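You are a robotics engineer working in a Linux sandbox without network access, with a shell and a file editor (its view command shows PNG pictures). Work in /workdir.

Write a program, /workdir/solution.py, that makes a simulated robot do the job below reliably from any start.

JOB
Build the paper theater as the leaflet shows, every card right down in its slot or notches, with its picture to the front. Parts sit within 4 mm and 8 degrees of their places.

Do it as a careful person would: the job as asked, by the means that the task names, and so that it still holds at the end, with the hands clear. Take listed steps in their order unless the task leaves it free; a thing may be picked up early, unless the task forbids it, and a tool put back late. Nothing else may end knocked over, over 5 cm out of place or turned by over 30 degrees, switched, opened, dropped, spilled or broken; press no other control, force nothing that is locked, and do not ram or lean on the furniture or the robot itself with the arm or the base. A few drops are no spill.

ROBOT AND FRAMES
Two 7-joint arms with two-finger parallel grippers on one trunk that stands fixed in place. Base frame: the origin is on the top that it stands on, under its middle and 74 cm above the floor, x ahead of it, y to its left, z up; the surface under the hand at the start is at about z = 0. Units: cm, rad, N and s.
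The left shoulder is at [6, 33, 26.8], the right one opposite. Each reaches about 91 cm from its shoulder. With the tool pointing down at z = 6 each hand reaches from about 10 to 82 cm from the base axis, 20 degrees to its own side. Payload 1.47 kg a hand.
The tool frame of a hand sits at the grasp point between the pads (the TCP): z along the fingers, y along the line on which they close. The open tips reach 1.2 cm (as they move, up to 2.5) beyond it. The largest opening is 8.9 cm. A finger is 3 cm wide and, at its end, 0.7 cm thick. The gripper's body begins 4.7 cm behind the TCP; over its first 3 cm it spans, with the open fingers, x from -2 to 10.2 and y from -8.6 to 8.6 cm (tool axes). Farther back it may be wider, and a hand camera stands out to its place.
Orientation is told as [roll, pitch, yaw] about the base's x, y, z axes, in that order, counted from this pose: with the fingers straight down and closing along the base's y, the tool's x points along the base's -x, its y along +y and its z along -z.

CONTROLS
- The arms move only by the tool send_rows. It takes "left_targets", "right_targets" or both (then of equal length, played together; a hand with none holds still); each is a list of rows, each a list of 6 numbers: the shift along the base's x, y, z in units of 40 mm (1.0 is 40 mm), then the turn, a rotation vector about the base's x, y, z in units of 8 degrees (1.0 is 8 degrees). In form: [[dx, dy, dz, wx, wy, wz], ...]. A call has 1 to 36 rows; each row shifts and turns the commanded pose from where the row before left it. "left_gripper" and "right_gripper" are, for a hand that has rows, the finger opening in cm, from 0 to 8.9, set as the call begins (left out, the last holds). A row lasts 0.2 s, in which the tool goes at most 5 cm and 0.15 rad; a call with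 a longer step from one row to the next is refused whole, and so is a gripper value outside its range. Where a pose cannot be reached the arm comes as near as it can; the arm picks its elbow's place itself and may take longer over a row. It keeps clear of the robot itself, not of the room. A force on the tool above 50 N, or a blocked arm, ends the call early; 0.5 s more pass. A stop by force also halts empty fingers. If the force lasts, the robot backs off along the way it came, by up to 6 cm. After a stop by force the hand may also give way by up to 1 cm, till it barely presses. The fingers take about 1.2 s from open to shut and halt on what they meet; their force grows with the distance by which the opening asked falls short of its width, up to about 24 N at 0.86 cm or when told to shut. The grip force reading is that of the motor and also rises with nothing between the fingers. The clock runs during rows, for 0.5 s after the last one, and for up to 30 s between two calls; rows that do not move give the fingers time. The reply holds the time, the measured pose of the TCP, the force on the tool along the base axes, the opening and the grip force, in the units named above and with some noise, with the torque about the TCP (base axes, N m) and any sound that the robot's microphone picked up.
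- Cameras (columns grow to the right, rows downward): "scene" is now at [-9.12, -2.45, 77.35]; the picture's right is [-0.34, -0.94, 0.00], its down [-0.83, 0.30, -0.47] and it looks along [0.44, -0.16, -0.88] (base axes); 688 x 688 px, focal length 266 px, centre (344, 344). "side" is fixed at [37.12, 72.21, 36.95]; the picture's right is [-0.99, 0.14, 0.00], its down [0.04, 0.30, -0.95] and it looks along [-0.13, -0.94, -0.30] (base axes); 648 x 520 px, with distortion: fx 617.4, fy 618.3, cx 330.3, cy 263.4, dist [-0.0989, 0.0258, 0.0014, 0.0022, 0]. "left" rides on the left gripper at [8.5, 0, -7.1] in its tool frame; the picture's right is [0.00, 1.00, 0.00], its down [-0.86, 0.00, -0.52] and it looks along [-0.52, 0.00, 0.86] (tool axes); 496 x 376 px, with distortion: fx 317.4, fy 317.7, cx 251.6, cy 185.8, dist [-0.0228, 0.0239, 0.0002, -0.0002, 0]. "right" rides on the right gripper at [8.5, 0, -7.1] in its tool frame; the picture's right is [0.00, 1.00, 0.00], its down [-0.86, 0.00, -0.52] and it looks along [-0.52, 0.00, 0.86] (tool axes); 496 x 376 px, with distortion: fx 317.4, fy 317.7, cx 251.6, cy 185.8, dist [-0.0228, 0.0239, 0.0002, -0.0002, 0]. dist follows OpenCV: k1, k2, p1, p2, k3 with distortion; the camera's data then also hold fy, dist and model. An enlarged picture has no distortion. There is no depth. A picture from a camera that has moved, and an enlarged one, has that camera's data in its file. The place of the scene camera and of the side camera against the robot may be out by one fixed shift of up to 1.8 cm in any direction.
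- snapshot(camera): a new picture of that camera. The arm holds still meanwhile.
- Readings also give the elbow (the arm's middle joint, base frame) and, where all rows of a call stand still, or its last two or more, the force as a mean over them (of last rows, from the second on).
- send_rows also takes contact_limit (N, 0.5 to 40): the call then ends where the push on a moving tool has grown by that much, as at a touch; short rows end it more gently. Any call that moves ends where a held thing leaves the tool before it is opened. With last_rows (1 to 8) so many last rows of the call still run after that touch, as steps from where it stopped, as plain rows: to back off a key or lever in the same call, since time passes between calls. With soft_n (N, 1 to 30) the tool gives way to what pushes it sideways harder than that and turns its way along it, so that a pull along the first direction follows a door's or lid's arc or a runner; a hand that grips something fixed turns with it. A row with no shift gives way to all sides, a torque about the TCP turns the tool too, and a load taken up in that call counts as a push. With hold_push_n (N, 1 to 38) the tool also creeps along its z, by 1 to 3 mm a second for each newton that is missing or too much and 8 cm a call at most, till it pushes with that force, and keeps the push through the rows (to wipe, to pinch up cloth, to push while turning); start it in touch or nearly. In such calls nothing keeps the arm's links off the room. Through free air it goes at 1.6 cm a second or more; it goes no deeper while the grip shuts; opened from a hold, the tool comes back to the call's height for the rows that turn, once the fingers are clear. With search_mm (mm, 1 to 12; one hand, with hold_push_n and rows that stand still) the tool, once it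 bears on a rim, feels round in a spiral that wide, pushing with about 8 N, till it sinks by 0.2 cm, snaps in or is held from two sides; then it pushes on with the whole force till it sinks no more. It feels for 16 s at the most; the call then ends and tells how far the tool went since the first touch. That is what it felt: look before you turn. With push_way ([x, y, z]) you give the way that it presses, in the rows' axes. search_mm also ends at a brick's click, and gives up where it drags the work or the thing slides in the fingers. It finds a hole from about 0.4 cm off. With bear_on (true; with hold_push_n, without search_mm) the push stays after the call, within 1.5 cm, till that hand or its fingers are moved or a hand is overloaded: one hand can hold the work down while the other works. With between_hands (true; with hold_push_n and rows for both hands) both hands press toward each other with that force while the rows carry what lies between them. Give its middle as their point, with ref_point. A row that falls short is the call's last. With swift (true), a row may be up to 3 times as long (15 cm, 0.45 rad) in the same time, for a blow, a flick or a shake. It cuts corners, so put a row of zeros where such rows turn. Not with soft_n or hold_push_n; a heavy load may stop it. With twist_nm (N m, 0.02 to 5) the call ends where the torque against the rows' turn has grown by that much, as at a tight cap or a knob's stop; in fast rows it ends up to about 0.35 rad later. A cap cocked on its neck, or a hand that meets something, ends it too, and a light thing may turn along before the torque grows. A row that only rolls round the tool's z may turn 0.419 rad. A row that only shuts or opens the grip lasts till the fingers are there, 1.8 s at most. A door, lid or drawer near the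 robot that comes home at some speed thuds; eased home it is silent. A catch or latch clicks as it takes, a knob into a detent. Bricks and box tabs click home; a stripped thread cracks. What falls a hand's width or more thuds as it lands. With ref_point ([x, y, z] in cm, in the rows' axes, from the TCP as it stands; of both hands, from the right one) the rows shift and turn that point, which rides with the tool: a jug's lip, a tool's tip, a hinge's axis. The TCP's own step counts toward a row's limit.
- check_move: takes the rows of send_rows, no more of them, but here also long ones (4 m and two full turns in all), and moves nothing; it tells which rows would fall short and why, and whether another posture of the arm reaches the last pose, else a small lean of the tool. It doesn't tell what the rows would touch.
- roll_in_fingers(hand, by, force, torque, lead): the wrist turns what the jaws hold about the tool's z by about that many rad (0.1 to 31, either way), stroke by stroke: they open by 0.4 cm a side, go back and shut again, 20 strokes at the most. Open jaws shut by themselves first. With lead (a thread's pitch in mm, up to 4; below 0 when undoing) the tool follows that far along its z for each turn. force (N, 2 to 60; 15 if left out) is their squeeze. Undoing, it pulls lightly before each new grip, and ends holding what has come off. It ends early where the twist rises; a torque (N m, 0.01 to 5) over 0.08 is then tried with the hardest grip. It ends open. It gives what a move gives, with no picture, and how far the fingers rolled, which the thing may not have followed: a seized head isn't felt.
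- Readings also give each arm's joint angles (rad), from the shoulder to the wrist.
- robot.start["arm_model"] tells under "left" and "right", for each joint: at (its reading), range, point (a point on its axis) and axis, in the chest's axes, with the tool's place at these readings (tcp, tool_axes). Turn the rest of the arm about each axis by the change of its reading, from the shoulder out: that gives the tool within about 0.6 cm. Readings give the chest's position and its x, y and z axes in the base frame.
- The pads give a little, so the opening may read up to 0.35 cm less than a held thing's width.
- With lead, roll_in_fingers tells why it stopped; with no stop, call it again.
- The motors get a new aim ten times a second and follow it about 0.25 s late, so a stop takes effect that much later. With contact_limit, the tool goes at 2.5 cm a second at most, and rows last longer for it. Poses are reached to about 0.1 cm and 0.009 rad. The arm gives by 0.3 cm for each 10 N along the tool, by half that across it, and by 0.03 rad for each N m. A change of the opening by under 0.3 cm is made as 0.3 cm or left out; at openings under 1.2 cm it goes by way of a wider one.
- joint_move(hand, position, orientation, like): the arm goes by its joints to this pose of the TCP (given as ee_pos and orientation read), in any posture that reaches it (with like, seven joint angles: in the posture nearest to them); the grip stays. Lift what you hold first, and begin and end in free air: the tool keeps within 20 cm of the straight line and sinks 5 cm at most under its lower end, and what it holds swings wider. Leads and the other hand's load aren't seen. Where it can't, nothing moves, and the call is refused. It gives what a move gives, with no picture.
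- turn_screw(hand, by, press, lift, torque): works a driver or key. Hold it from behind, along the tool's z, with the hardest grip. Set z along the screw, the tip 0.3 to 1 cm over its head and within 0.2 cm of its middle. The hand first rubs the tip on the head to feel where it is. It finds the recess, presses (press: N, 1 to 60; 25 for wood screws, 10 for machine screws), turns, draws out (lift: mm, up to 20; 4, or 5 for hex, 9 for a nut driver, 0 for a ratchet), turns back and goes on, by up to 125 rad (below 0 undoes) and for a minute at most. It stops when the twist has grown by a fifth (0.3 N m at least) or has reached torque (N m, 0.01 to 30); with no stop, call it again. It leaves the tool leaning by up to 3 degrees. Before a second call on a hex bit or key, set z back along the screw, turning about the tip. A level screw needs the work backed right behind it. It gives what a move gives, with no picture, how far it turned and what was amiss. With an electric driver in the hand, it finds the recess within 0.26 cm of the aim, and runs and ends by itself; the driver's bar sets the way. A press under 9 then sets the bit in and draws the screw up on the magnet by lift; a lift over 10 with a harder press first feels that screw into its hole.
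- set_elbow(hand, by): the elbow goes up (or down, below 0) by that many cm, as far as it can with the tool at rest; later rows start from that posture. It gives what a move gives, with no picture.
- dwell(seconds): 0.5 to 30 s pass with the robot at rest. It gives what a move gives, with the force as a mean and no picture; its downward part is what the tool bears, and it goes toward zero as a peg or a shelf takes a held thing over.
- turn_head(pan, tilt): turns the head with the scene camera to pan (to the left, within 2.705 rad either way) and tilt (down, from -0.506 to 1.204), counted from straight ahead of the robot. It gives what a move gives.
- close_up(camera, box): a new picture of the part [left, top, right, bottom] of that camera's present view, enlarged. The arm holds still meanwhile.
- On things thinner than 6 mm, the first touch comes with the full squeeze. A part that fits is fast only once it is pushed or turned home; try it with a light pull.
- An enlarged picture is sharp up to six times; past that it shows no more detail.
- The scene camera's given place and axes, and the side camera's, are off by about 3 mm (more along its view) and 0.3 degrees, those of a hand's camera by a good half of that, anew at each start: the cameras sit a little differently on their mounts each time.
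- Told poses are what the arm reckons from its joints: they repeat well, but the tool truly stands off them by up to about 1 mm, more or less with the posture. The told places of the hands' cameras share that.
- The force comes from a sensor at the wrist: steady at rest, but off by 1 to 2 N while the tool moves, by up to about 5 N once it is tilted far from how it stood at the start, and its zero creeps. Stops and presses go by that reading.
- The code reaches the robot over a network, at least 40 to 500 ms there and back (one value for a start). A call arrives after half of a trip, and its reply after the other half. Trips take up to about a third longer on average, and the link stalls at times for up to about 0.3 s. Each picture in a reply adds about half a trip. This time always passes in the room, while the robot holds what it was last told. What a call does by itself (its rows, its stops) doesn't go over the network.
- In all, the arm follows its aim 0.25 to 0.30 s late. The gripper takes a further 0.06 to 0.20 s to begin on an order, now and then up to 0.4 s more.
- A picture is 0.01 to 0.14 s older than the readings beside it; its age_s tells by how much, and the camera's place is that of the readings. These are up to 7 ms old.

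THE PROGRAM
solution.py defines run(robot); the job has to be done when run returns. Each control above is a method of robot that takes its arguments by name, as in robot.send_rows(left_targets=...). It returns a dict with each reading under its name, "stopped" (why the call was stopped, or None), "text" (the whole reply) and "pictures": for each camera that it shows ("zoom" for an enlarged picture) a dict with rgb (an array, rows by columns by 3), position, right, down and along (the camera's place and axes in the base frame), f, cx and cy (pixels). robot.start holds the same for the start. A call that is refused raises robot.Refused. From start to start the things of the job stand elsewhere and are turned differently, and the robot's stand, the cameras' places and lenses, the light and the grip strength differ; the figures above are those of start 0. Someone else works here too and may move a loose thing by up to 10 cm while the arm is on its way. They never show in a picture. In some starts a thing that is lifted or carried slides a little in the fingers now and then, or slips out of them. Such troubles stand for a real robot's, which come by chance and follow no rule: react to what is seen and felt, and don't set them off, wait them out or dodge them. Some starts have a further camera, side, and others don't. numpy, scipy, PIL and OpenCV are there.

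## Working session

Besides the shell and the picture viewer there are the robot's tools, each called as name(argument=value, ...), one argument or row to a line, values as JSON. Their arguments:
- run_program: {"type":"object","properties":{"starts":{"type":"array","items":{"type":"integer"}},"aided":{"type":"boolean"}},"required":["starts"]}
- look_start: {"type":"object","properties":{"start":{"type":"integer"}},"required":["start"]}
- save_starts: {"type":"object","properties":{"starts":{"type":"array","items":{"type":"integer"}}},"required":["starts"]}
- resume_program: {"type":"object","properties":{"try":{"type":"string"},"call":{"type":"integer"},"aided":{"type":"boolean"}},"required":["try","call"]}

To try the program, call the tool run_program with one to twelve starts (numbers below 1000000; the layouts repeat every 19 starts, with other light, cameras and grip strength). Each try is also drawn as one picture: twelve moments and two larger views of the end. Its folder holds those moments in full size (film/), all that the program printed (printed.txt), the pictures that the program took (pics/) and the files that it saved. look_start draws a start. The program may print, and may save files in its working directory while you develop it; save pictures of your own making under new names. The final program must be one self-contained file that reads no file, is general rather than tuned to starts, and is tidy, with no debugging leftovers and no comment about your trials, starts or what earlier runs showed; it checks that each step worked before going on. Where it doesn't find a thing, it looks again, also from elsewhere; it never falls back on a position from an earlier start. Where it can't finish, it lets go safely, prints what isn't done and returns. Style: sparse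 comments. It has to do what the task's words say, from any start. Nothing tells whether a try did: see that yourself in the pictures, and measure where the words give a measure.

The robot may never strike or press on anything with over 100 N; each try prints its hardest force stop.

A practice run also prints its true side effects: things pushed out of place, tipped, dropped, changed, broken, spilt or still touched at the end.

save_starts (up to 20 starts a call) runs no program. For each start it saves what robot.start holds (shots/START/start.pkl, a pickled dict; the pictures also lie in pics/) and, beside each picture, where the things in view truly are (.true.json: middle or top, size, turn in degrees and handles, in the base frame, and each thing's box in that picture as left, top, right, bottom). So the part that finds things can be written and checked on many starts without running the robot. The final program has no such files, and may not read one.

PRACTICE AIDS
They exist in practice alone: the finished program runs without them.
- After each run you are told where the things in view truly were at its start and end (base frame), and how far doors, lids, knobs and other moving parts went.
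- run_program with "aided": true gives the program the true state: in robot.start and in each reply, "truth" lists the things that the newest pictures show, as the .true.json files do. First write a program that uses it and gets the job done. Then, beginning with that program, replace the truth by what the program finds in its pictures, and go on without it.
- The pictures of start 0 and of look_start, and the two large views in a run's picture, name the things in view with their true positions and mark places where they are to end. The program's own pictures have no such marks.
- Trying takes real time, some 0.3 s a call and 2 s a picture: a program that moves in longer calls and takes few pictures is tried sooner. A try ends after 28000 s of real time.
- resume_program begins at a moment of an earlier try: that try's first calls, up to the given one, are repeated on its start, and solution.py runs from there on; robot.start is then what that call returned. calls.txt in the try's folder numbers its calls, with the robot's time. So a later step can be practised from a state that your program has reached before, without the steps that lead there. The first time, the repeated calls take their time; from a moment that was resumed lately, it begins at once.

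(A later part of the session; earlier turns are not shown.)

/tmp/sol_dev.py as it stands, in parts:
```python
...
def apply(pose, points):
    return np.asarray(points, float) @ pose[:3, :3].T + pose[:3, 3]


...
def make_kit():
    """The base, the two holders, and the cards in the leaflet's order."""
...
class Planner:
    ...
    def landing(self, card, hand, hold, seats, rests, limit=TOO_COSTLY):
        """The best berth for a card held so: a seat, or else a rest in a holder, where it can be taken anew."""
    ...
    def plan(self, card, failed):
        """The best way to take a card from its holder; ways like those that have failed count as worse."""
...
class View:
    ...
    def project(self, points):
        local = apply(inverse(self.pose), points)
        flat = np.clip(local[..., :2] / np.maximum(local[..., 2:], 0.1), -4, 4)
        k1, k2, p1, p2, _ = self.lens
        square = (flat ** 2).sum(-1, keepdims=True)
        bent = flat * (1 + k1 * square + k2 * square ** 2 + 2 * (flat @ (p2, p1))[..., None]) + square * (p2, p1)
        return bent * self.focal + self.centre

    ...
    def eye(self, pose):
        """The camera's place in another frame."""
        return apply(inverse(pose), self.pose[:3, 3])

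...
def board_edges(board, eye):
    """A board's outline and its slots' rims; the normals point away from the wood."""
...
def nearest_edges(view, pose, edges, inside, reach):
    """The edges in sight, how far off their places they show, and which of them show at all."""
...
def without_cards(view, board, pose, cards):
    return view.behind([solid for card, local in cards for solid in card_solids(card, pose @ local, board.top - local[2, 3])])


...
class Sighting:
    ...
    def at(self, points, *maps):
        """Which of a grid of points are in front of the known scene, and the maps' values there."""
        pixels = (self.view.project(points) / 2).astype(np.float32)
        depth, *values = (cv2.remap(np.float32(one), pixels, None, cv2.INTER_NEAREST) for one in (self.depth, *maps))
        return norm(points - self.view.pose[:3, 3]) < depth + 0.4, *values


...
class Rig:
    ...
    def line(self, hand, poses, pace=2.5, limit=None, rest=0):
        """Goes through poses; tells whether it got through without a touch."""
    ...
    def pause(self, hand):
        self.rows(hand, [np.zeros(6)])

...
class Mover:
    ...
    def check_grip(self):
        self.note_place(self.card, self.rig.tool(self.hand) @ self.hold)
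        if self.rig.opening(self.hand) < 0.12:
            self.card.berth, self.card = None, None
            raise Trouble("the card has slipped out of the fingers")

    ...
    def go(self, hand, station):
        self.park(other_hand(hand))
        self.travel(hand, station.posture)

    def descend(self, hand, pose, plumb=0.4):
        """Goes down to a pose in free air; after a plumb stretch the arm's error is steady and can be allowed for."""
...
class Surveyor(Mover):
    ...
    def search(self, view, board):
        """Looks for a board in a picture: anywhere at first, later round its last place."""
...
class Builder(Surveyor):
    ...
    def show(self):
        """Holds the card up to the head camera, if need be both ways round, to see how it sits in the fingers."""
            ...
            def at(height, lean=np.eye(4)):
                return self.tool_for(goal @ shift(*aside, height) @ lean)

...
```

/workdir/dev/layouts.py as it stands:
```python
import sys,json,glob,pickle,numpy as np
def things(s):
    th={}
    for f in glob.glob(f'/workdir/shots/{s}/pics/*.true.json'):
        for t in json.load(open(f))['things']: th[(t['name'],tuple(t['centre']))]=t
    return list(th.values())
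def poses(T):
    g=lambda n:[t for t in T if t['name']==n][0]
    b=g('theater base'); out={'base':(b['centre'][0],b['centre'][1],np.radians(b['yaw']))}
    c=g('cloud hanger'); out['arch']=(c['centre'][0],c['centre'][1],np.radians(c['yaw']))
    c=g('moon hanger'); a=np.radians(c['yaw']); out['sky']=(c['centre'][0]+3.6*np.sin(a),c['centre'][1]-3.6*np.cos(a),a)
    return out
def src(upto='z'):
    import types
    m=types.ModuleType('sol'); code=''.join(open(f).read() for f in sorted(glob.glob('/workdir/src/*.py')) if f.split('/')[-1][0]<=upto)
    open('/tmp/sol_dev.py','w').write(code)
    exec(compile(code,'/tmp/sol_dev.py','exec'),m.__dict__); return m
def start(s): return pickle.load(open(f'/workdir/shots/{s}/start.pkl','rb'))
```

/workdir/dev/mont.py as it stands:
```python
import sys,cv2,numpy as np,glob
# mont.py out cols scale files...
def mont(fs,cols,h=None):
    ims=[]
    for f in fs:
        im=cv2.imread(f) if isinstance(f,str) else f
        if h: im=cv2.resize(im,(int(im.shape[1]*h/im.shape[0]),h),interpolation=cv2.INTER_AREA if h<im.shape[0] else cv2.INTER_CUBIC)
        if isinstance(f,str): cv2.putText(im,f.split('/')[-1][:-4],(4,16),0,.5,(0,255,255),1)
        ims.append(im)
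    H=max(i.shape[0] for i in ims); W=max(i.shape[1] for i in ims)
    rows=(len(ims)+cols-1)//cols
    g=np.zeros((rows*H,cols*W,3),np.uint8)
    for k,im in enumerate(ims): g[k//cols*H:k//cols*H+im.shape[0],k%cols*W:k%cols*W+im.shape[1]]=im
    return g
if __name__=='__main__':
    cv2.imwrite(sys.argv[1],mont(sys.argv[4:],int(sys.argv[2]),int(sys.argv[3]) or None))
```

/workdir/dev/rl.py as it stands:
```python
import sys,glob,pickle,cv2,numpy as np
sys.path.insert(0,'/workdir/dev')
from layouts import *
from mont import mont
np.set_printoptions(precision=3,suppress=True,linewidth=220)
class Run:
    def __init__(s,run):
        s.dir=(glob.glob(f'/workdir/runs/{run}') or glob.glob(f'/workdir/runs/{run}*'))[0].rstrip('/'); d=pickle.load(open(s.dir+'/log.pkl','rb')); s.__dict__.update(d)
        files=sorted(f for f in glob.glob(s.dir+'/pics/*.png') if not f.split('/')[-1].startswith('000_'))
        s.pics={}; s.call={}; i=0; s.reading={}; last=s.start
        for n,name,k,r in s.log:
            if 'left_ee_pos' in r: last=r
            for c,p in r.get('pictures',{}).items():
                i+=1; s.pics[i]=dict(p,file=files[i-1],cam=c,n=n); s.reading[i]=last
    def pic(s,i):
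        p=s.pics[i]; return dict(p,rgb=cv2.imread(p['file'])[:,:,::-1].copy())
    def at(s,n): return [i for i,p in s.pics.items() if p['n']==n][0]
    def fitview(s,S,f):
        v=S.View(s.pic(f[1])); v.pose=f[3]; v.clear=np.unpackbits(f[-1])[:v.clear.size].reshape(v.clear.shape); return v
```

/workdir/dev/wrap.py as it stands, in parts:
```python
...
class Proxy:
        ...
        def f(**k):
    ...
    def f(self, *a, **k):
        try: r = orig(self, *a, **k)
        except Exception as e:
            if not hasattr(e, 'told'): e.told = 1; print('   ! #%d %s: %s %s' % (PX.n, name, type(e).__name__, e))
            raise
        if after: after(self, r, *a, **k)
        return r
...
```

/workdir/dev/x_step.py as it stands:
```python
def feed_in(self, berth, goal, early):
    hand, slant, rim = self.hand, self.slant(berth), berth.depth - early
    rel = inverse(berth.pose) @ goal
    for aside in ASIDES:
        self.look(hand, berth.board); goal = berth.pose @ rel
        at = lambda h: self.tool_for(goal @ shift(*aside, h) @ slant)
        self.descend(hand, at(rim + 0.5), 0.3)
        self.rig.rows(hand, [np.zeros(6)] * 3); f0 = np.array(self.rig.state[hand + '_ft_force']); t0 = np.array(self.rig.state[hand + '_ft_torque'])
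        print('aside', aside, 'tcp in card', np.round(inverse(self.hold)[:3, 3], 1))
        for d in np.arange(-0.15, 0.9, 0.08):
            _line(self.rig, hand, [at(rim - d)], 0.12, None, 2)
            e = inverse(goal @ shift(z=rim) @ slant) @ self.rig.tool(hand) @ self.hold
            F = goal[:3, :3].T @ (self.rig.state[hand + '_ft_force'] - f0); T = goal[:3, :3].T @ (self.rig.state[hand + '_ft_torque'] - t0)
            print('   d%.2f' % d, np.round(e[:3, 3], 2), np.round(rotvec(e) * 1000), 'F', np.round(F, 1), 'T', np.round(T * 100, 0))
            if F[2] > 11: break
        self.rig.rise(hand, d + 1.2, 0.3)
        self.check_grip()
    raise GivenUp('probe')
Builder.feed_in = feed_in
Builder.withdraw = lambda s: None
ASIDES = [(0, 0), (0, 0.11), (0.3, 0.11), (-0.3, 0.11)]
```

```bash
cd /workdir; cut -c1-150 runs/035_start1/log.txt
```

```text
== hill #0 t0 left cost 1.4 lean -36 u -9.7
  #5 look (27.36 26.76 -77.20°) q1.00 n105 reach 1.5 d(0.21 -0.60 0.07°)
  #7 look (27.39 26.77 -77.30°) q1.00 n73 reach 0 d(-0.01 0.03 -0.10°)
  #14 show q0.98 d [0.004 0.   ] 0.13° raw [ 0.01 -0.07]
  #19 look (29.39 1.70 -14.11°) q1.00 n224 reach 0 d(0.04 -0.07 -0.15°)
  #21 look (29.39 1.71 -14.16°) q1.00 n145 reach 0 d(-0.00 0.01 -0.05°)
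  #22 look (29.38 1.71 -14.16°) q1.00 n145 reach 0 d(-0.01 0.00 -0.00°)
aside (0, 0) tcp in card [-9.8 -0.   6.1]
   d-0.15 [-0.01  0.06  0.14] [1. 3. 0.] F [-0.2 -0.3  0.1] T [ 3. -2.  3.]
   d-0.07 [-0.01  0.06  0.14] [1. 3. 0.] F [-0.4 -0.4  0.1] T [ 5. -2.  4.]
   d0.01 [-0.    0.03  0.04] [1. 3. 0.] F [-0.1 -0.5 -0. ] T [ 7. -1.  6.]
   d0.09 [-0.01  0.02 -0.09] [1. 3. 0.] F [-0.1 -0.3  0.1] T [3. 1. 3.]
   d0.17 [-0.03 -0.02 -0.19] [-0.  3. -1.] F [-0.2 -0.8  0.2] T [-2. -3.  0.]
   d0.25 [ 0.01  0.04 -0.13] [ 1. -4.  7.] F [ 0.1 -0.7  0.4] T [-4.  1. -1.]
   d0.33 [ 0.03  0.03 -0.25] [ 2. -4.  8.] F [ 0.  -0.6  0.5] T [0. 7. 3.]
   d0.41 [ 0.03  0.05 -0.33] [-5. -4.  6.] F [ 0.4 -1.3  0.6] T [-8.  4. -3.]
   d0.49 [ 0.01  0.03 -0.37] [-2. -4.  6.] F [0.2 0.1 1.1] T [-4.  1. -1.]
   d0.57 [ 0.02  0.03 -0.35] [-3. -7.  6.] F [-0.2  1.2  3.1] T [-0. -3.  1.]
   d0.65 [ 0.02  0.03 -0.34] [-3. -9.  5.] F [-0.3  1.   4.8] T [ -3. -14.  -0.]
   d0.73 [ 0.02  0.03 -0.35] [-4. -9.  5.] F [-0.3  0.9  4.6] T [ -3. -16.  -0.]
   d0.81 [ 0.03  0.03 -0.34] [ -3. -12.   5.] F [0.  1.6 6.8] T [ -7. -20.   2.]
   d0.89 [ 0.04 -0.02 -0.38] [ -5. -12.   3.] F [-3.3  3.6 10.9] T [ -2. -17.   2.]
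   ! #40 look: Moved the theater base is not where it was
  #44 found theater base (28.89 1.88 -13.46°)
  #48 show q0.98 d [0.004 0.   ] 0.22° raw [ 0.01 -0.05]
  #53 look (29.13 1.82 -13.47°) q1.00 n226 reach 0 d(0.25 -0.01 -0.01°)
  #55 look (29.07 1.79 -13.48°) q1.00 n145 reach 0 d(-0.05 -0.03 -0.01°)
  #56 look (29.07 1.79 -13.48°) q1.00 n145 reach 0 d(-0.00 -0.00 -0.00°)
aside (0, 0) tcp in card [-9.8 -0.   6. ]
   d-0.15 [0.   0.04 0.21] [ 2. -5. -4.] F [ 0.2 -0.4  0.6] T [6. 7. 3.]
   d-0.07 [0.01 0.02 0.09] [ 2. -5. -4.] F [0.1 0.  0.2] T [-0.  2. -0.]
   d0.01 [-0.01 -0.02 -0.  ] [ 2. -5. -4.] F [0.3 0.4 0.1] T [-4.  4. -3.]
   d0.09 [-0.01 -0.02 -0.  ] [ 2. -5. -4.] F [0.3 0.4 0.2] T [-4.  4. -3.]
   d0.17 [-0.01 -0.01 -0.11] [ 2. -5. -4.] F [0.2 0.1 0.4] T [-1.  6. -1.]
   d0.25 [-0.02 -0.03 -0.24] [ 2. -5. -4.] F [ 0.3 -0.1  0. ] T [2. 4. 3.]
   d0.33 [-0.02 -0.03 -0.24] [ 2. -5. -4.] F [ 0.4 -0.1  0. ] T [1. 5. 2.]
   d0.41 [-0.02 -0.03 -0.33] [ 3. -5. -2.] F [ 0.7 -0.2  1. ] T [2. 6. 7.]
   d0.49 [-0.02 -0.03 -0.33] [-0. -9. -3.] F [ 1.4 -2.1  2.6] T [-6. -5.  7.]
   d0.57 [-0.04 -0.02 -0.39] [ 1. -7. -3.] F [-1.5 -0.5  5. ] T [-3.  0.  8.]
   d0.65 [-0.02  0.01 -0.36] [  3. -13.  -0.] F [-0.1  1.6  6.9] T [ -9. -13.   4.]
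   d0.73 [-0.02 -0.01 -0.38] [ -2. -10.  -0.] F [-2.3  3.3 10.8] T [ -5. -13.   5.]
   d0.81 [-0.01  0.   -0.42] [-3. -9.  0.] F [-2.2  3.1 10.3] T [ -7. -16.   7.]
   d0.89 [-0.01  0.01 -0.39] [ -5. -16.   2.] F [-0.6  2.5 11.6] T [ -9. -31.   8.]
   ! #74 look: Moved the theater base is not where it was
  #78 found theater base (28.69 1.96 -12.75°)
  #82 show q0.97 d [-0.007 -0.   ] 0.14° raw [-0.02  0.07]
  #87 look (28.91 1.91 -12.66°) q1.00 n225 reach 0 d(0.23 0.00 0.09°)
  #89 look (28.86 1.92 -12.77°) q1.00 n145 reach 0 d(-0.06 0.00 -0.11°)
  #90 look (28.86 1.92 -12.77°) q1.00 n145 reach 0 d(0.00 -0.00 -0.00°)
aside (0, 0) tcp in card [-9.7 -0.   6.1]
   d-0.15 [-0.03  0.02  0.28] [ 0. -6.  2.] F [-0.2  0.3  0.5] T [-4.  1. -2.]
   d-0.07 [-0.06  0.1   0.16] [ 0. -6.  2.] F [-0.3  0.1  0.7] T [-0.  2. -1.]
   d0.01 [-0.03  0.09  0.11] [ 0. -6.  2.] F [-0.2 -0.3  0. ] T [ 3. -4.  4.]
   d0.09 [-0.04  0.05 -0.  ] [ 0. -6.  2.] F [-0.3  0.  -0.2] T [-0. -7.  1.]
   d0.17 [-0.04  0.   -0.05] [-1. -7.  1.] F [ 0.  -0.3  1.4] T [-3. -5. -0.]
   d0.25 [-0.05  0.01 -0.05] [-1. -7.  1.] F [ 0.1 -0.8  1.4] T [ -6. -11.  -3.]
   d0.33 [-0.07  0.01 -0.2 ] [ 1. -3.  2.] F [-0.3 -0.3  0.4] T [-5.  4. -2.]
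   d0.41 [-0.06  0.02 -0.28] [ 0. -6.  2.] F [-0.1  0.2  0.3] T [-6. -1. -4.]
   d0.49 [-0.06  0.02 -0.31] [-3. -9.  1.] F [ 0.3 -1.1  1.9] T [-16. -12.  -6.]
   d0.57 [-0.1   0.02 -0.38] [-1. -7.  1.] F [-0.4  0.1  3.1] T [ -6. -11.   0.]
   d0.65 [-0.09  0.03 -0.39] [-1. -6.  3.] F [-2.4  1.1  4.9] T [-6. -2.  2.]
   d0.73 [-0.06  0.02 -0.38] [-1. -9.  3.] F [-3.2  2.3  7.4] T [-3. -9.  4.]
   d0.81 [-0.06  0.03 -0.34] [ -4. -16.   4.] F [-0.9  2.   8.4] T [ -5. -26.   3.]
   d0.89 [-0.06  0.03 -0.35] [ -4. -16.   4.] F [-0.8  2.2  8.3] T [-10. -25.   1.]
   ! #108 look: Moved the theater base is not where it was
  #112 found theater base (28.49 2.19 -12.48°)
  #116 show q0.97 d [0.012 0.   ] 0.25° raw [ 0.03 -0.04]
  #121 look (28.71 2.12 -12.50°) q1.00 n224 reach 0 d(0.22 -0.02 -0.02°)
  #123 look (28.68 2.12 -12.50°) q1.00 n145 reach 0 d(-0.02 -0.01 -0.00°)
  #124 look (28.68 2.11 -12.49°) q1.00 n146 reach 0 d(-0.00 -0.00 0.01°)
aside (0, 0) tcp in card [-9.8 -0.   6. ]
   d-0.15 [0.01 0.04 0.22] [ 8. -1. -0.] F [-0.1  0.1 -0.3] T [-2. -6. -2.]
   d-0.07 [-0.03  0.11  0.04] [ 8.  1. -0.] F [-0.   0.2  0.1] T [-2. -1. -3.]
   d0.01 [-0.01  0.08 -0.03] [ 8. -1. -0.] F [-0.1  0.   0.2] T [-3. -2. -3.]
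   d0.09 [-0.02  0.08 -0.03] [ 8. -1. -0.] F [-0.2 -0.1  0.3] T [-2. -3. -3.]
   d0.17 [-0.    0.02 -0.06] [ 6. -3. -1.] F [ 0.2 -0.5  1.7] T [-9. -6. -6.]
   d0.25 [-0.05  0.02 -0.19] [ 6.  1. -1.] F [-0.2 -1.   0.1] T [-5.  2. -3.]
   d0.33 [-0.03 -0.01 -0.29] [ 7. -1. -1.] F [-0.2 -0.4  0.3] T [-2. -3. -1.]
   d0.41 [ 0.02  0.   -0.37] [ 4. -1. -1.] F [-0.7 -2.1  2.1] T [-11.  -5.  -3.]
   d0.49 [-0.01  0.05 -0.41] [ 6. -2. -1.] F [-0.3  0.5  2.8] T [ -9. -14.  -4.]
   d0.57 [-0.01  0.06 -0.4 ] [ 7. -4.  0.] F [-0.4  1.3  3.9] T [ -7. -17.  -2.]
   d0.65 [-0.    0.05 -0.37] [ 7. -8.  1.] F [-0.8  2.7  6.8] T [ -4. -22.   2.]
   d0.73 [-0.    0.04 -0.36] [  5. -11.   0.] F [-0.7  2.7  8.6] T [ -7. -31.   2.]
   d0.81 [-0.    0.04 -0.37] [  5. -11.   0.] F [-0.7  2.5  8.5] T [ -8. -33.   1.]
   d0.89 [ 0.01  0.06 -0.34] [  5. -15.   3.] F [-0.9  3.9 11.4] T [ -7. -38.   3.]
   ! #142 look: Moved the theater base is not where it was
  #146 found theater base (28.36 2.33 -12.13°)
  #150 show q0.98 d [0.007 0.   ] 0.19° raw [0.02 0.04]
  #155 look (28.58 2.26 -12.05°) q1.00 n222 reach 0 d(-0.13 0.12 0.44°)
  #157 look (28.52 2.25 -12.18°) q1.00 n145 reach 0 d(-0.06 -0.02 -0.13°)
  #158 look (28.51 2.26 -12.16°) q1.00 n146 reach 0 d(-0.01 0.00 0.01°)
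aside (0, 0) tcp in card [-9.8 -0.   6.1]
   d-0.15 [-0.02  0.01  0.18] [-0.  2.  6.] F [-0.6  0.3 -0.2] T [ -4. -10.  -3.]
   d-0.07 [-0.02 -0.    0.04] [-0.  2.  6.] F [-0.5  0.4 -0.3] T [-5. -9. -3.]
   d0.01 [-0.06  0.08 -0.05] [-0.  2.  6.] F [-0.4  0.1 -0.2] T [-1. -8. -0.]
   d0.09 [-0.06  0.08 -0.05] [-0.  2.  6.] F [-0.4  0.3 -0. ] T [-4. -4. -1.]
   d0.17 [-0.06  0.05 -0.16] [-0.  2.  6.] F [-0.4  0.   0.1] T [-7. -7. -4.]
   d0.25 [-0.06  0.02 -0.28] [-0.  2.  6.] F [-0.2  0.2  0.3] T [-4. -5. -2.]
   d0.33 [-0.06  0.02 -0.28] [-0.  2.  6.] F [-0.3 -0.1  0.1] T [-1. -8. -0.]
   d0.41 [-0.06  0.03 -0.37] [-0.  2.  6.] F [ 0.  -0.  -0.1] T [-2. -5.  1.]
   d0.49 [-0.06  0.05 -0.39] [ 1. -1.  8.] F [-0.1  0.8  2.4] T [  1. -12.   1.]
   d0.57 [-0.06  0.04 -0.39] [ 1. -3.  8.] F [-0.2  1.8  3.7] T [ -2. -15.  -1.]
   d0.65 [-0.07  0.03 -0.4 ] [-2. -5.  7.] F [0.1 1.1 5.4] T [ -2. -22.  -0.]
   d0.73 [-0.07  0.03 -0.39] [-3. -8.  8.] F [-0.3  2.8  8.3] T [ -5. -28.  -4.]
   d0.81 [-0.08  0.03 -0.44] [-1. -4.  7.] F [-3.2  4.9 10.5] T [ -1. -22.  -1.]
   d0.89 [-0.08  0.05 -0.4 ] [ -3. -10.   9.] F [-1.1  4.4 11.1] T [ -4. -34.  -3.]
  #176 look (28.51 2.26 -12.16°) q0.42 n86 reach 1.5 d(-0.31 -0.31 3.21°)
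aside (0, 0.11) tcp in card [-9.8 -0.   6.1]
   d-0.15 [0.03 0.1  0.2 ] [ 1. -5.  1.] F [0.3 0.3 0.5] T [-3.  6. -2.]
   d-0.07 [0.05 0.05 0.1 ] [ 0. -7. -0.] F [0.2 0.1 0.2] T [-2.  3. -0.]
   d0.01 [0.05 0.08 0.1 ] [ 2. -7.  1.] F [ 0.   0.3 -0. ] T [-4. -2. -2.]
   d0.09 [0.02 0.12 0.01] [ 0. -7. -0.] F [ 0.4 -0.   0.6] T [-8.  1. -5.]
   d0.17 [ 0.02  0.05 -0.01] [-2. -9. -1.] F [ 0.4 -0.9  2.2] T [-4. -3. -2.]
   d0.25 [ 0.08  0.02 -0.14] [-3. -7. -3.] F [-0.1 -1.5  1.1] T [-13.   5.  -7.]
   d0.33 [ 0.08  0.05 -0.17] [-0. -9.  1.] F [ 0.5 -0.3  2.4] T [-5. -2.  1.]
   d0.41 [ 0.06  0.03 -0.16] [ -3. -12.  -0.] F [ 0.9 -1.8  3.6] T [-14. -10.  -1.]
   d0.49 [ 0.04  0.05 -0.23] [ -3. -10.  -0.] F [ 1.7 -1.5  4. ] T [-18. -11.  -4.]
   d0.57 [ 0.05  0.06 -0.37] [-1. -9.  1.] F [ 0.9 -1.   3.6] T [-12.  -4.   6.]
   d0.65 [ 0.04  0.06 -0.4 ] [ -3. -11.   2.] F [ 0.5 -0.9  6. ] T [-15. -10.   5.]
   d0.73 [ 0.03  0.07 -0.4 ] [ -3. -11.   2.] F [ 0.3 -0.7  5.8] T [-18. -11.   4.]
   d0.81 [ 0.04  0.08 -0.38] [ -4. -15.   2.] F [-0.1  0.9  9.4] T [-17. -19.   6.]
   d0.89 [ 0.03  0.08 -0.4 ] [ -4. -15.   2.] F [0.1 0.8 9.1] T [-19. -20.   7.]
  #194 look (28.51 2.26 -12.16°) q0.38 n96 reach 1.5 d(-0.63 -0.19 3.30°)
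aside (0.3, 0.11) tcp in card [-9.8 -0.   6.1]
   d-0.15 [0.31 0.16 0.22] [ 1. -4. -1.] F [-0.3 -0.1 -0.1] T [ 1. -4. -1.]
   d-0.07 [0.32 0.15 0.11] [ 1. -4. -1.] F [ 0.  -0.1 -0.2] T [ 1. -1.  0.]
   d0.01 [0.32 0.14 0.01] [ 1. -4. -1.] F [-0.4 -0.1  0.1] T [-4. -4. -2.]
   d0.09 [0.32 0.14 0.01] [ 1. -4. -1.] F [-0.3 -0.1  0.1] T [-5. -7. -4.]
   d0.17 [ 0.3   0.06 -0.04] [ 0. -5. -2.] F [ 0.1 -0.7  1.7] T [-7. -6. -4.]
   d0.25 [ 0.31  0.07 -0.02] [-2. -9. -1.] F [ 0.4 -1.6  2.8] T [ -9. -17.  -6.]
   d0.33 [ 0.25  0.05 -0.23] [-1. -7. -2.] F [-0.4 -1.8  2.9] T [-13.  -5.  -3.]
   d0.41 [ 0.25  0.07 -0.26] [-2. -5. -1.] F [-0.  -2.1  2.6] T [-16.  -1.  -4.]
   d0.49 [ 0.31  0.15 -0.41] [ 2. -7.  2.] F [ 0.4 -1.   1.5] T [ -4. -11.   3.]
   d0.57 [ 0.31  0.1  -0.43] [-1. -4. -0.] F [0.6 1.2 3.9] T [  1. -18.   2.]
   d0.65 [ 0.3   0.13 -0.44] [-1. -3.  2.] F [0.7 0.9 3.3] T [  1. -17.   6.]
   d0.73 [ 0.3   0.12 -0.43] [-1. -5.  2.] F [-0.5  2.1  6. ] T [  1. -20.   8.]
   d0.81 [ 0.31  0.12 -0.42] [-4. -8.  3.] F [-0.3  1.8  7.7] T [ -1. -28.   7.]
   d0.89 [ 0.3   0.13 -0.43] [-4. -8.  3.] F [-0.1  2.1  7.7] T [ -4. -27.   6.]
  #212 look (28.51 2.26 -12.16°) q0.50 n92 reach 1.5 d(-0.44 -0.19 2.99°)
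aside (-0.3, 0.11) tcp in card [-9.8 -0.   6.1]
   d-0.15 [-0.27  0.09  0.11] [-1.  2. -1.] F [-0.3  0.2 -0.1] T [-2. -6. -2.]
   d-0.07 [-0.28  0.07  0.08] [-1.  2. -1.] F [-0.6  0.1 -0.3] T [-2. -9. -2.]
   d0.01 [-0.29  0.12 -0.02] [1. 2. 0.] F [-0.2  0.4  0.4] T [ 3. -3.  0.]
   d0.09 [-0.28  0.14 -0.05] [2. 0. 1.] F [-0.1  1.3  2.5] T [ 11. -12.   7.]
   d0.17 [-0.29  0.12 -0.07] [ 2. -2.  1.] F [-0.1  1.6  2.8] T [ 12. -15.   6.]
   d0.25 [-0.32  0.14 -0.27] [1. 0. 3.] F [-0.1  1.1  0.4] T [ 6. -5.  7.]
   d0.33 [-0.33  0.15 -0.3 ] [1. 2. 2.] F [-0.1  0.8  0.1] T [ 5. -7.  6.]
   d0.41 [-0.32  0.19 -0.4 ] [1. 0. 3.] F [-0.2  0.8  0.9] T [ 1. -8.  5.]
   d0.49 [-0.32  0.18 -0.43] [ 1. -1.  3.] F [-0.3  1.2  2.1] T [ -3. -14.   5.]
   d0.57 [-0.32  0.14 -0.4 ] [-1. -1.  2.] F [-0.4  1.5  3.2] T [  0. -19.   7.]
   d0.65 [-0.33  0.16 -0.39] [ 1. -4.  3.] F [-0.8  3.   6.2] T [  1. -20.   8.]
   d0.73 [-0.33  0.16 -0.39] [ 0. -6.  4.] F [-1.4  4.5  9.2] T [  5. -30.   9.]
   d0.81 [-0.32  0.16 -0.39] [-1. -8.  6.] F [-1.2  4.2  8.8] T [  3. -31.  11.]
   d0.89 [-0.31  0.17 -0.42] [ -1. -10.   6.] F [-1.7  6.1 11.7] T [  2. -41.  11.]
   ! #229 advance: GivenUp probe
Not finished, because probe. Not in place: hill, pine tree, cottage, hedgehog, toadstool, fence, stage arch, left rail, right rail, moon hanger, cloud
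TRUTH bad=12: BAD night 0.68 -0.06 0.90 y0 t5 | BAD hill -0.08 -0.56 2.95 y-1 t8 | BAD pine 9.83 -30.74 -0.15 y-80 t0 | BAD cottage -10.52 17.08 -0.15
END t583 calls 230 pics 34 cpu 24
```

```bash
cd /workdir; export OMP_NUM_THREADS=1 OPENBLAS_NUM_THREADS=1; cat > /tmp/c.py <<'E'
import re,numpy as np
np.set_printoptions(precision=1,suppress=True)
for blk in open('/workdir/runs/035_start1/log.txt').read().split('aside')[1:]:
    A=[];b=[]
    for l in blk.split('\n'):
        m=re.search(r'F \[(.*)\] T \[(.*)\]',l)
        if m:
            F,T=[np.array(x.split(),float) for x in m.groups()]
            if F[2]>4.5:
                A.append(-np.array([[0,-F[2],F[1]],[F[2],0,-F[0]],[-F[1],F[0],0]])); b.append(T)
                r0=np.cross(F,T)/(F@F); 
    print('last line: at z=6.4',r0+F*(6.4-r0[2])/F[2],'at z=-6',r0+F*(-6-r0[2])/F[2],'lsq',np.linalg.lstsq(np.vstack(A),np.concatenate(b),rcond=None)[0])
E
python3 /tmp/c.py; ls runs/035_start1/film; sed -n 1,60p src/b_arm.py
```

```text
last line: at z=6.4 [-0.5  1.9  6.4] at z=-6 [ 3.3 -2.2 -6. ] lsq [ 3.1 -2.  -5.2]
last line: at z=6.4 [2.4 0.6 6.4] at z=-6 [ 3.  -2.1 -6. ] lsq [ 2.2 -1.4 -3. ]
last line: at z=6.4 [2.3 0.4 6.4] at z=-6 [ 3.5 -2.8 -6. ] lsq [ 3.5 -2.2 -5.4]
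last line: at z=6.4 [2.6 1.5 6.4] at z=-6 [ 3.6 -2.7 -6. ] lsq [ 3.6 -2.2 -4.2]
last line: at z=6.4 [1.9 2.1 6.4] at z=-6 [ 3.2 -2.9 -6. ] lsq [ 3.  -2.  -3.9]
last line: at z=6.4 [ 2.3 -1.5  6.4] at z=-6 [ 2.2 -2.6 -6. ] lsq [ 2.  -2.3 -2.9]
last line: at z=6.4 [3.4 1.2 6.4] at z=-6 [ 3.5 -2.2 -6. ] lsq [ 3.6 -0.9 -2.4]
last line: at z=6.4 [2.2 3.4 6.4] at z=-6 [ 4.  -3.1 -6. ] lsq [2.6 2.  3.5]
00_0s.png
01_56s.png
02_77s.png
03_107s.png
04_136s.png
05_169s.png
06_216s.png
07_263s.png
08_325s.png
09_404s.png
10_485s.png
11_583s.png


# ---------------------------------------------------------------- the arms

TOOL_DOWN = np.diag([-1.0, 1, -1, 1])
TIP = 2.45

# Spheres (link, x, y, z, radius) round the right arm stretched upward, from its shoulder.
LINK_SPHERES = np.array([
    (0, 0, 0, -23, 5.5), (0, 0, 0, -17, 4.8), (0, 0, 0, -11, 4.8), (1, 0, 0, -5, 4.8), (1, 0, 0, 0, 5.3),
    (2, 0, 7, 0, 4.8), (2, 0, 7, 5.5, 4.6), (2, 0, 6.5, 11, 4.6), (2, 0, 0, 12, 4.8), (2, 0, 0, 17, 4.6),
    (3, 0, 0, 22, 4.8), (3, 2, 2, 26, 5), (3, 5.2, 2, 29.3, 5.2),
    (4, 5.2, -6.5, 29.3, 4.8), (4, -2.5, -6, 36.5, 4.8), (4, -2.5, 0, 37, 4.8), (4, -2.5, 0, 42.5, 4.6),
    (4, -2.5, 0, 48, 4.4), (5, -2.5, -1, 53, 4.2), (5, -2.5, -4, 58.5, 3.8), (5, -2.5, -3.5, 63.5, 4.2),
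    (6, -2.5, 2, 63.5, 4.2), (6, -6.5, 1, 63.5, 4.2), (6, -10.1, 0, 62, 4.2), (6, -10.1, 0, 68, 4.2)])
HAND_SPHERES = np.array([
    (0, 0, -16, 4.3), (0, 2, -12, 3.6), (0, -2, -12, 3.6), (0, 2.6, -7, 3.1), (0, -2.6, -7, 3.1),
    (0, 4.5, -4.2, 1.6), (0, -4.5, -4.2, 1.6), (0, 0, -2.5, 2.7), (0, 0, 0.8, 2),
    (9.3, 0, -8.2, 2.2), (6, 0, -10.8, 1.5), (-4.4, 0, -10, 2.5)])
MAST_SPHERES = np.array([(0, 0, 3.5, 5.5), (0, 0, 10.5, 3.5), (4, 0, 10.5, 2.4), (6, 1.2, 10.5, 1.5),
                         (6, -1.2, 10.5, 1.5), (-12, 0, 78, 9)]
                        + [(3.2 - 0.29 * z, 0, z, 2.8) for z in range(15, 72, 4)])


def other_hand(hand):
    return HANDS[1 - HANDS.index(hand)]


def hand_boxes(opening):
    """Boxes (x, x, y, y, z, z) round the gripper, in the tool frame."""
    gap = opening / 2
    sided = [(1.55, 0, 0.72, -1.6, TIP), (0.8, 0.7, 1.4, -1.9, 1.55), (1.4, 0.3, 1.7, -2.2, -1.6),
             (0.9, 1.2, 2.3, -2.8, -2.1), (1.4, 0.3, 2.0, -4.7, -2.2), (0.9, 1.8, 3.0, -4.2, -2.8),
             (0.65, 2.8, 5.25, -6, -3.45)]
    boxes = [(-x, x, *sorted((side * (gap + inner), side * (gap + outer))), back, front)
             for x, inner, outer, back, front in sided for side in (-1, 1)]
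    return np.array(boxes + [(-2.2, 2.2, -5.1, 5.1, -5.7, -4.7), (-2.7, 2.7, -5.1, 5.1, -10, -5.7),
                             (-3.7, 3.7, -4.9, 4.9, -19, -10),
                             (-5.8, -3, -2, 2, -11.9, -8.2), (7.6, 11, -1.3, 1.3, -9.9, -6.5),
                             (3, 9, -0.6, 0.6, -12.8, -9)])


def knuckles(opening):
    return np.array([(0, side * (opening / 2 + 5.25), -4.7) for side in (-1, 1)])


def box_distance(boxes, points):
    """The least distance from any of the points to any of the boxes; below 0 inside."""
    out = np.maximum(boxes[:, 0::2] - points[:, None], points[:, None] - boxes[:, 1::2])
    return (norm(np.maximum(out, 0)) + np.minimum(out.max(-1), 0)).min(initial=99.0)


def sphere_gap(a, b):
    """For each posture, the least gap between two sets of spheres (x, y, z, radius)."""
    p, q = a[..., :3], b[..., :3]
    distance = np.sqrt(np.abs((p * p).sum(-1)[..., None] + (q * q).sum(-1)[..., None, :] - 2 * p @ q.swapaxes(-1, -2)))
    return (distance - a[..., :, None, 3] - b[..., None, :, 3]).min((-1, -2))


class Kinematics:
```

View /workdir/runs/035_start1/film.png

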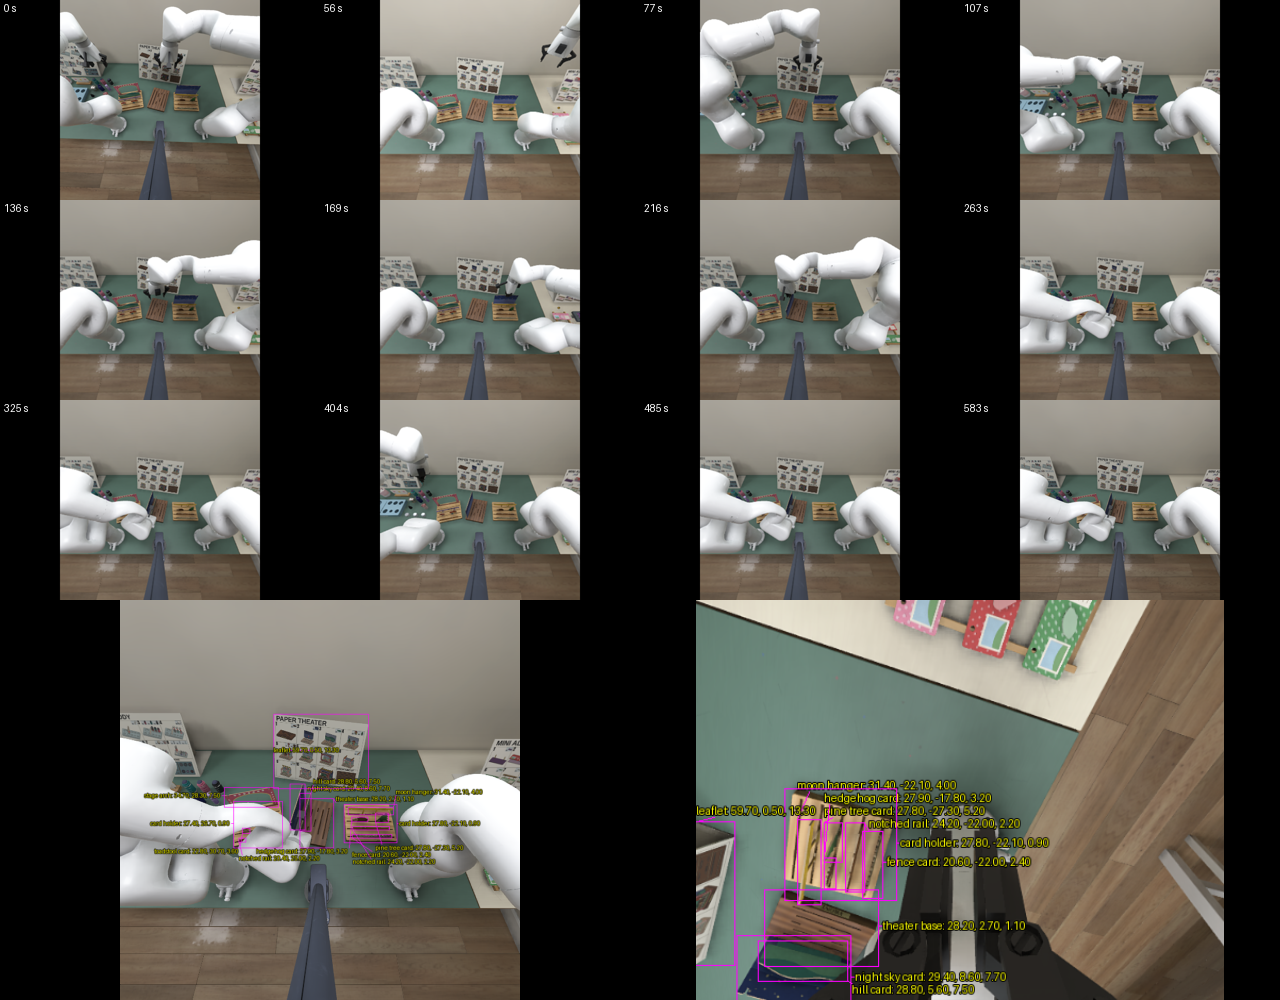

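```bash
cd /workdir; grep "== fence" runs/034_start16/log.txt runs/034_start12/log.txt; python3 - <<'E'
s=open('/workdir/dev/x_step.py').read()
s=s.replace("if F[2] > 11: break","if F[2] > 7.5: break").replace("ASIDES = [(0, 0), (0, 0.11), (0.3, 0.11), (-0.3, 0.11)]","ASIDES = [(0, 0), (0, 0.11), (0.3, 0.05), (-0.3, 0.05), (0, -0.3)]")
s=s.replace("    for aside in ASIDES:\n","    while ASIDES:\n        aside = ASIDES.pop(0)\n").replace("        self.check_grip()\n","        self.check_grip(); self.show(); self.go(hand, self.plan.landing.station); self.rig.pause(hand); self.descend(hand, at(rim + 1.2))\n").replace("np.arange(-0.15, 0.9, 0.08)","np.arange(-0.1, 0.8, 0.09)")
open('/workdir/dev/x_step.py','w').write(s)
E
awk '/^== fence/{c++} c>=1' runs/034_start12/log.txt | head -32 | cut -c1-150
```

```text
runs/034_start16/log.txt:== fence #209 t533 right cost 1.0 lean 0 u -0.0
runs/034_start12/log.txt:== fence #417 t879 right cost 2.9 lean -28 u -4.5
runs/034_start12/log.txt:== fence #515 t1076 right cost 5.1 lean -40 u -4.8
== fence #417 t879 right cost 2.9 lean -28 u -4.5
  #422 look (31.50 -31.08 -90.76°) q1.00 n260 reach 0 d(-0.23 -0.09 -0.01°)
  #424 look (31.51 -31.03 -90.73°) q1.00 n122 reach 0 d(-0.06 0.01 0.03°)
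  #433 show q0.88 d [-0.007 -0.   ] 0.27° raw [-0.02 -0.12]
  #436 look (30.89 1.23 -161.24°) q1.00 n91 reach 0 d(-0.14 -0.03 0.61°)
  #438 look (30.92 1.20 -161.27°) q0.92 n58 reach 0 d(-0.02 0.04 -0.02°)
    #439 line STOP z2.50 err [-0.   -0.    0.65] [-4.  2. -1.] F [-0.9, 0.1, 0.0] 0.28 3.5
    #442 line STOP z2.50 err [ 0.   -0.04  0.65] [ 2.  0. -3.] F [-1.1, 0.5, 0.4] 0.32 3.5
    #445 line STOP z2.61 err [-0.    0.02  0.76] [3. 0. 6.] F [-1.1, 0.7, 0.7] 0.28 3.5
    #448 line STOP z2.52 err [ 0.06 -0.04  0.66] [-8. -5. -1.] F [-1.0, 0.6, 0.3] 0.28 3.5
    #451 line STOP z2.54 err [0.04 0.04 0.69] [ 4.  0. -2.] F [-1.3, 0.4, 0.8] 0.28 3.5
    #454 line STOP z2.63 err [-0.01 -0.03  0.79] [ 4.  0. -2.] F [-1.0, 0.8, 1.1] 0.28 3.5
    #457 line STOP z2.58 err [ 0.06 -0.01  0.73] [-4.  3.  8.] F [-0.7, 0.6, 1.0] 0.28 3.5
    #460 line STOP z2.44 err [ 0.13 -0.04  0.58] [ 2. -7. -2.] F [-1.2, 0.7, 0.6] 0.28 3.5
    #463 line STOP z2.60 err [-0.02  0.03  0.75] [-4.  5. -1.] F [-1.5, 0.4, 0.9] 0.28 3.5
   ! #464 feed_in: Trouble the card does not go in
  #468 show q0.85 d [-0.01  -0.021] 0.68° raw [-0.01 -0.02]
  #471 look (30.90 1.22 -161.38°) q1.00 n88 reach 0 d(0.01 -0.03 -0.12°)
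  #473 look (30.94 1.19 -161.37°) q0.97 n61 reach 0 d(-0.02 0.04 0.01°)
    #474 line STOP z2.35 err [0.04 0.03 0.5 ] [ 3. -4. -4.] F [-1.4, 0.7, 0.3] 0.28 3.5
    #477 line STOP z2.52 err [ 0.07 -0.03  0.67] [-3. -2. -4.] F [-1.5, 2.4, -0.4] 0.32 3.5
    #480 line STOP z2.66 err [ 0.05 -0.07  0.8 ] [-0. -3. -4.] F [-1.0, 0.6, 0.8] 0.28 3.5
    #483 line STOP z2.58 err [ 0.03 -0.04  0.73] [-6.  8.  6.] F [-1.1, 0.1, 0.8] 0.28 3.5
    #486 line STOP z2.65 err [ 0.09 -0.04  0.8 ] [ 4. -4. -4.] F [-1.0, 0.4, 0.9] 0.28 3.5
    #489 line STOP z2.55 err [0.12 0.05 0.69] [-4. -1.  6.] F [-1.3, 0.5, 0.5] 0.32 3.5
    #492 line STOP z2.60 err [ 0.04 -0.08  0.75] [-2.  8. -5.] F [-1.0, 0.5, 0.9] 0.28 3.5
    #495 line STOP z2.55 err [0.06 0.05 0.7 ] [ 5. -4.  4.] F [-1.0, 0.4, 0.5] 0.28 3.5
    #498 line STOP z2.64 err [ 0.03 -0.05  0.79] [-4.  1. -3.] F [-1.1, 0.7, 1.0] 0.28 3.5
   ! #499 feed_in: Trouble the card does not go in
  #503 show q0.82 d [-0.028 -0.055] 0.81° raw [-0.03 -0.06]
  #508 look (31.51 -31.09 -90.71°) q1.00 n250 reach 0 d(0.06 -0.00 0.02°)
  #510 look (31.48 -31.03 -90.65°) q1.00 n124 reach 0 d(-0.06 -0.03 0.06°)
```

```bash
cd /workdir; export OMP_NUM_THREADS=1 OPENBLAS_NUM_THREADS=1; grep -E "^==|look \(3[01]\.[0-9]+ [01]\." runs/034_start12/log.txt | cut -c1-70 | awk '/^==/{printf "\n%s %s %s %s: ",$2,$3,$(NF-6),$(NF-2)} /look/{printf "%s %s %s %s; ",$3,$4,$5,$7}'; cat > dev/v_look.py <<'E'
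import sys; sys.path.insert(0,'/workdir/dev')
from rl import *
S=src(); base=S.make_kit()[0]; ims=[]
for a in sys.argv[1:]:
    run,n=a.split(':'); R=Run(run); p=R.at(int(n)); f=[f for f in R.fits if f[0]=='board' and f[1]==p][0]; byname={c.name:c for c in S.make_kit()[2]}
    pose=f[7][0]; v=S.without_cards(R.fitview(S,f),base,pose,[(byname[n],l) for n,l in f[5]]); k=2
    im=R.pic(p)['rgb']; im=(im*(0.6+0.4*v.clear[...,None])).astype(np.uint8); im=cv2.resize(im,None,fx=k,fy=k,interpolation=cv2.INTER_CUBIC)
    seen,off,shows=S.nearest_edges(v,pose,S.board_edges(base,v.eye(pose)),S.WOOD,0.25)
    for q,e,s in zip(v.project(S.apply(pose,seen.points)),v.project(S.apply(pose,seen.points+8*off[:,None]*seen.normals)),shows):
        q,e=[tuple(np.round((x+0.5)*k-0.5).astype(int).tolist()) for x in (q,e)]
        cv2.circle(im,q,1,(0,255,0) if s else (255,0,0),-1)
        if s: cv2.line(im,q,e,(255,255,0))
    ims.append(im)
if len(ims)%2: ims.append(ims[0]*0)
cv2.imwrite('/tmp/v.png',np.vstack([np.hstack(ims[i:i+2]) for i in range(0,len(ims),2)])[:,:,::-1])
E
awk '/^== fence/{c++} c>=1' runs/034_start16/log.txt | head -6;  awk '/^== fence/{c++} c>=1' runs/034_start14/log.txt | head -6; awk '/^== stage/{c++} c>=1' runs/034_start12/log.txt | head -6
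```

```text
night sky right 0: (30.91 1.08 -161.53°) n200; (30.83 1.06 -161.55°) n226; 
hill #79 left -30: (30.85 1.16 -162.07°) n230; (30.83 1.11 -162.14°) n124; (30.83 1.17 -161.93°) n230; (30.83 1.15 -161.92°) n124; 
hill #175 right -30: (30.76 1.29 -161.36°) n232; (30.84 1.26 -161.34°) n128; (30.77 1.29 -161.28°) n232; (30.84 1.28 -161.41°) n129; 
hill #273 right 36: (30.82 1.11 -161.33°) n179; (30.70 1.10 -161.33°) n153; (30.87 1.16 -161.02°) n166; 
pine tree right 0: (30.89 1.13 -161.20°) n154; (30.81 1.13 -161.21°) n128; (30.84 1.12 -161.23°) n164; 
cottage #332 left 0: (30.85 1.21 -161.38°) n135; (30.83 1.20 -161.25°) n117; (30.84 1.23 -161.48°) n162; 
hedgehog #362 right 0: (30.84 1.12 -161.22°) n138; (30.82 1.15 -161.14°) n102; 
toadstool #394 left 28: (30.82 1.13 -161.55°) n138; (30.77 1.16 -161.85°) n108; 
fence #417 right -28: (30.89 1.23 -161.24°) n91; (30.92 1.20 -161.27°) n58; (30.90 1.22 -161.38°) n88; (30.94 1.19 -161.37°) n61; 
fence #515 right -40: (30.98 1.13 -161.67°) n62; (30.98 1.10 -161.75°) n72; 
stage arch left 0: (30.96 1.05 -161.89°) n27; (30.89 1.04 -161.74°) n29; 
left rail left 28: (30.90 1.05 -161.79°) n28; (30.88 1.04 -161.77°) n25; 
right rail right -15: (30.85 1.12 -161.72°) n86; (30.85 1.13 -161.79°) n83; 
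moon hanger right 0: (30.82 1.02 -161.62°) n163; (30.83 1.02 -161.65°) n118; 
cloud hanger left -0: (30.88 1.07 -161.88°) n209; (30.85 1.05 -161.95°) n161; == fence #209 t533 right cost 1.0 lean 0 u -0.0
  #214 look (36.02 -31.44 -80.68°) q1.00 n196 reach 0 d(-0.16 -0.03 -0.08°)
  #216 look (36.03 -31.53 -80.70°) q0.84 n107 reach 0 d(0.09 -0.00 -0.02°)
  #223 show q0.93 d [-0.006 -0.   ] 0.04° raw [-0.01  0.04]
  #226 look (27.59 -6.98 -175.07°) q1.00 n86 reach 0 d(-0.08 -0.03 0.17°)
  #228 look (27.56 -6.98 -174.84°) q1.00 n58 reach 0 d(0.03 -0.01 0.23°)
== fence #210 t499 left cost 1.4 lean 0 u -0.0
  #213 look (33.23 -26.47 -103.68°) q1.00 n208 reach 0 d(-0.07 -0.00 -0.13°)
  #215 look (33.20 -26.61 -103.63°) q0.89 n108 reach 0 d(0.15 0.01 0.05°)
  #222 show q0.88 d [-0.1   -0.001] 0.20° raw [-0.25 -0.03]
  #225 look (32.27 0.35 165.76°) q1.00 n85 reach 0 d(0.04 0.02 0.20°)
  #227 look (32.25 0.39 165.87°) q1.00 n61 reach 0 d(0.03 -0.03 0.10°)
== stage arch #556 t1157 left cost 0.0 lean 0 u -0.0
  #559 look (29.71 26.50 -93.04°) q1.00 n160 reach 0 d(-0.15 0.06 -0.06°)
  #561 look (29.67 26.46 -93.02°) q1.00 n160 reach 0 d(0.05 -0.03 0.02°)
  #570 show q0.94 d [0.022 0.   ] 0.31° raw [0.06 0.09]
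  #575 look (30.96 1.05 -161.89°) q1.00 n27 reach 0 d(0.02 0.04 -0.14°)
  #577 look (30.89 1.04 -161.74°) q1.00 n29 reach 0 d(0.07 -0.01 0.15°)
```

```bash
cd /workdir; export OMP_NUM_THREADS=1 OPENBLAS_NUM_THREADS=1; python3 dev/v_look.py 034_start12:438 034_start16:228 034_start14:227 034_start12:577
```

```text
(no output)
```

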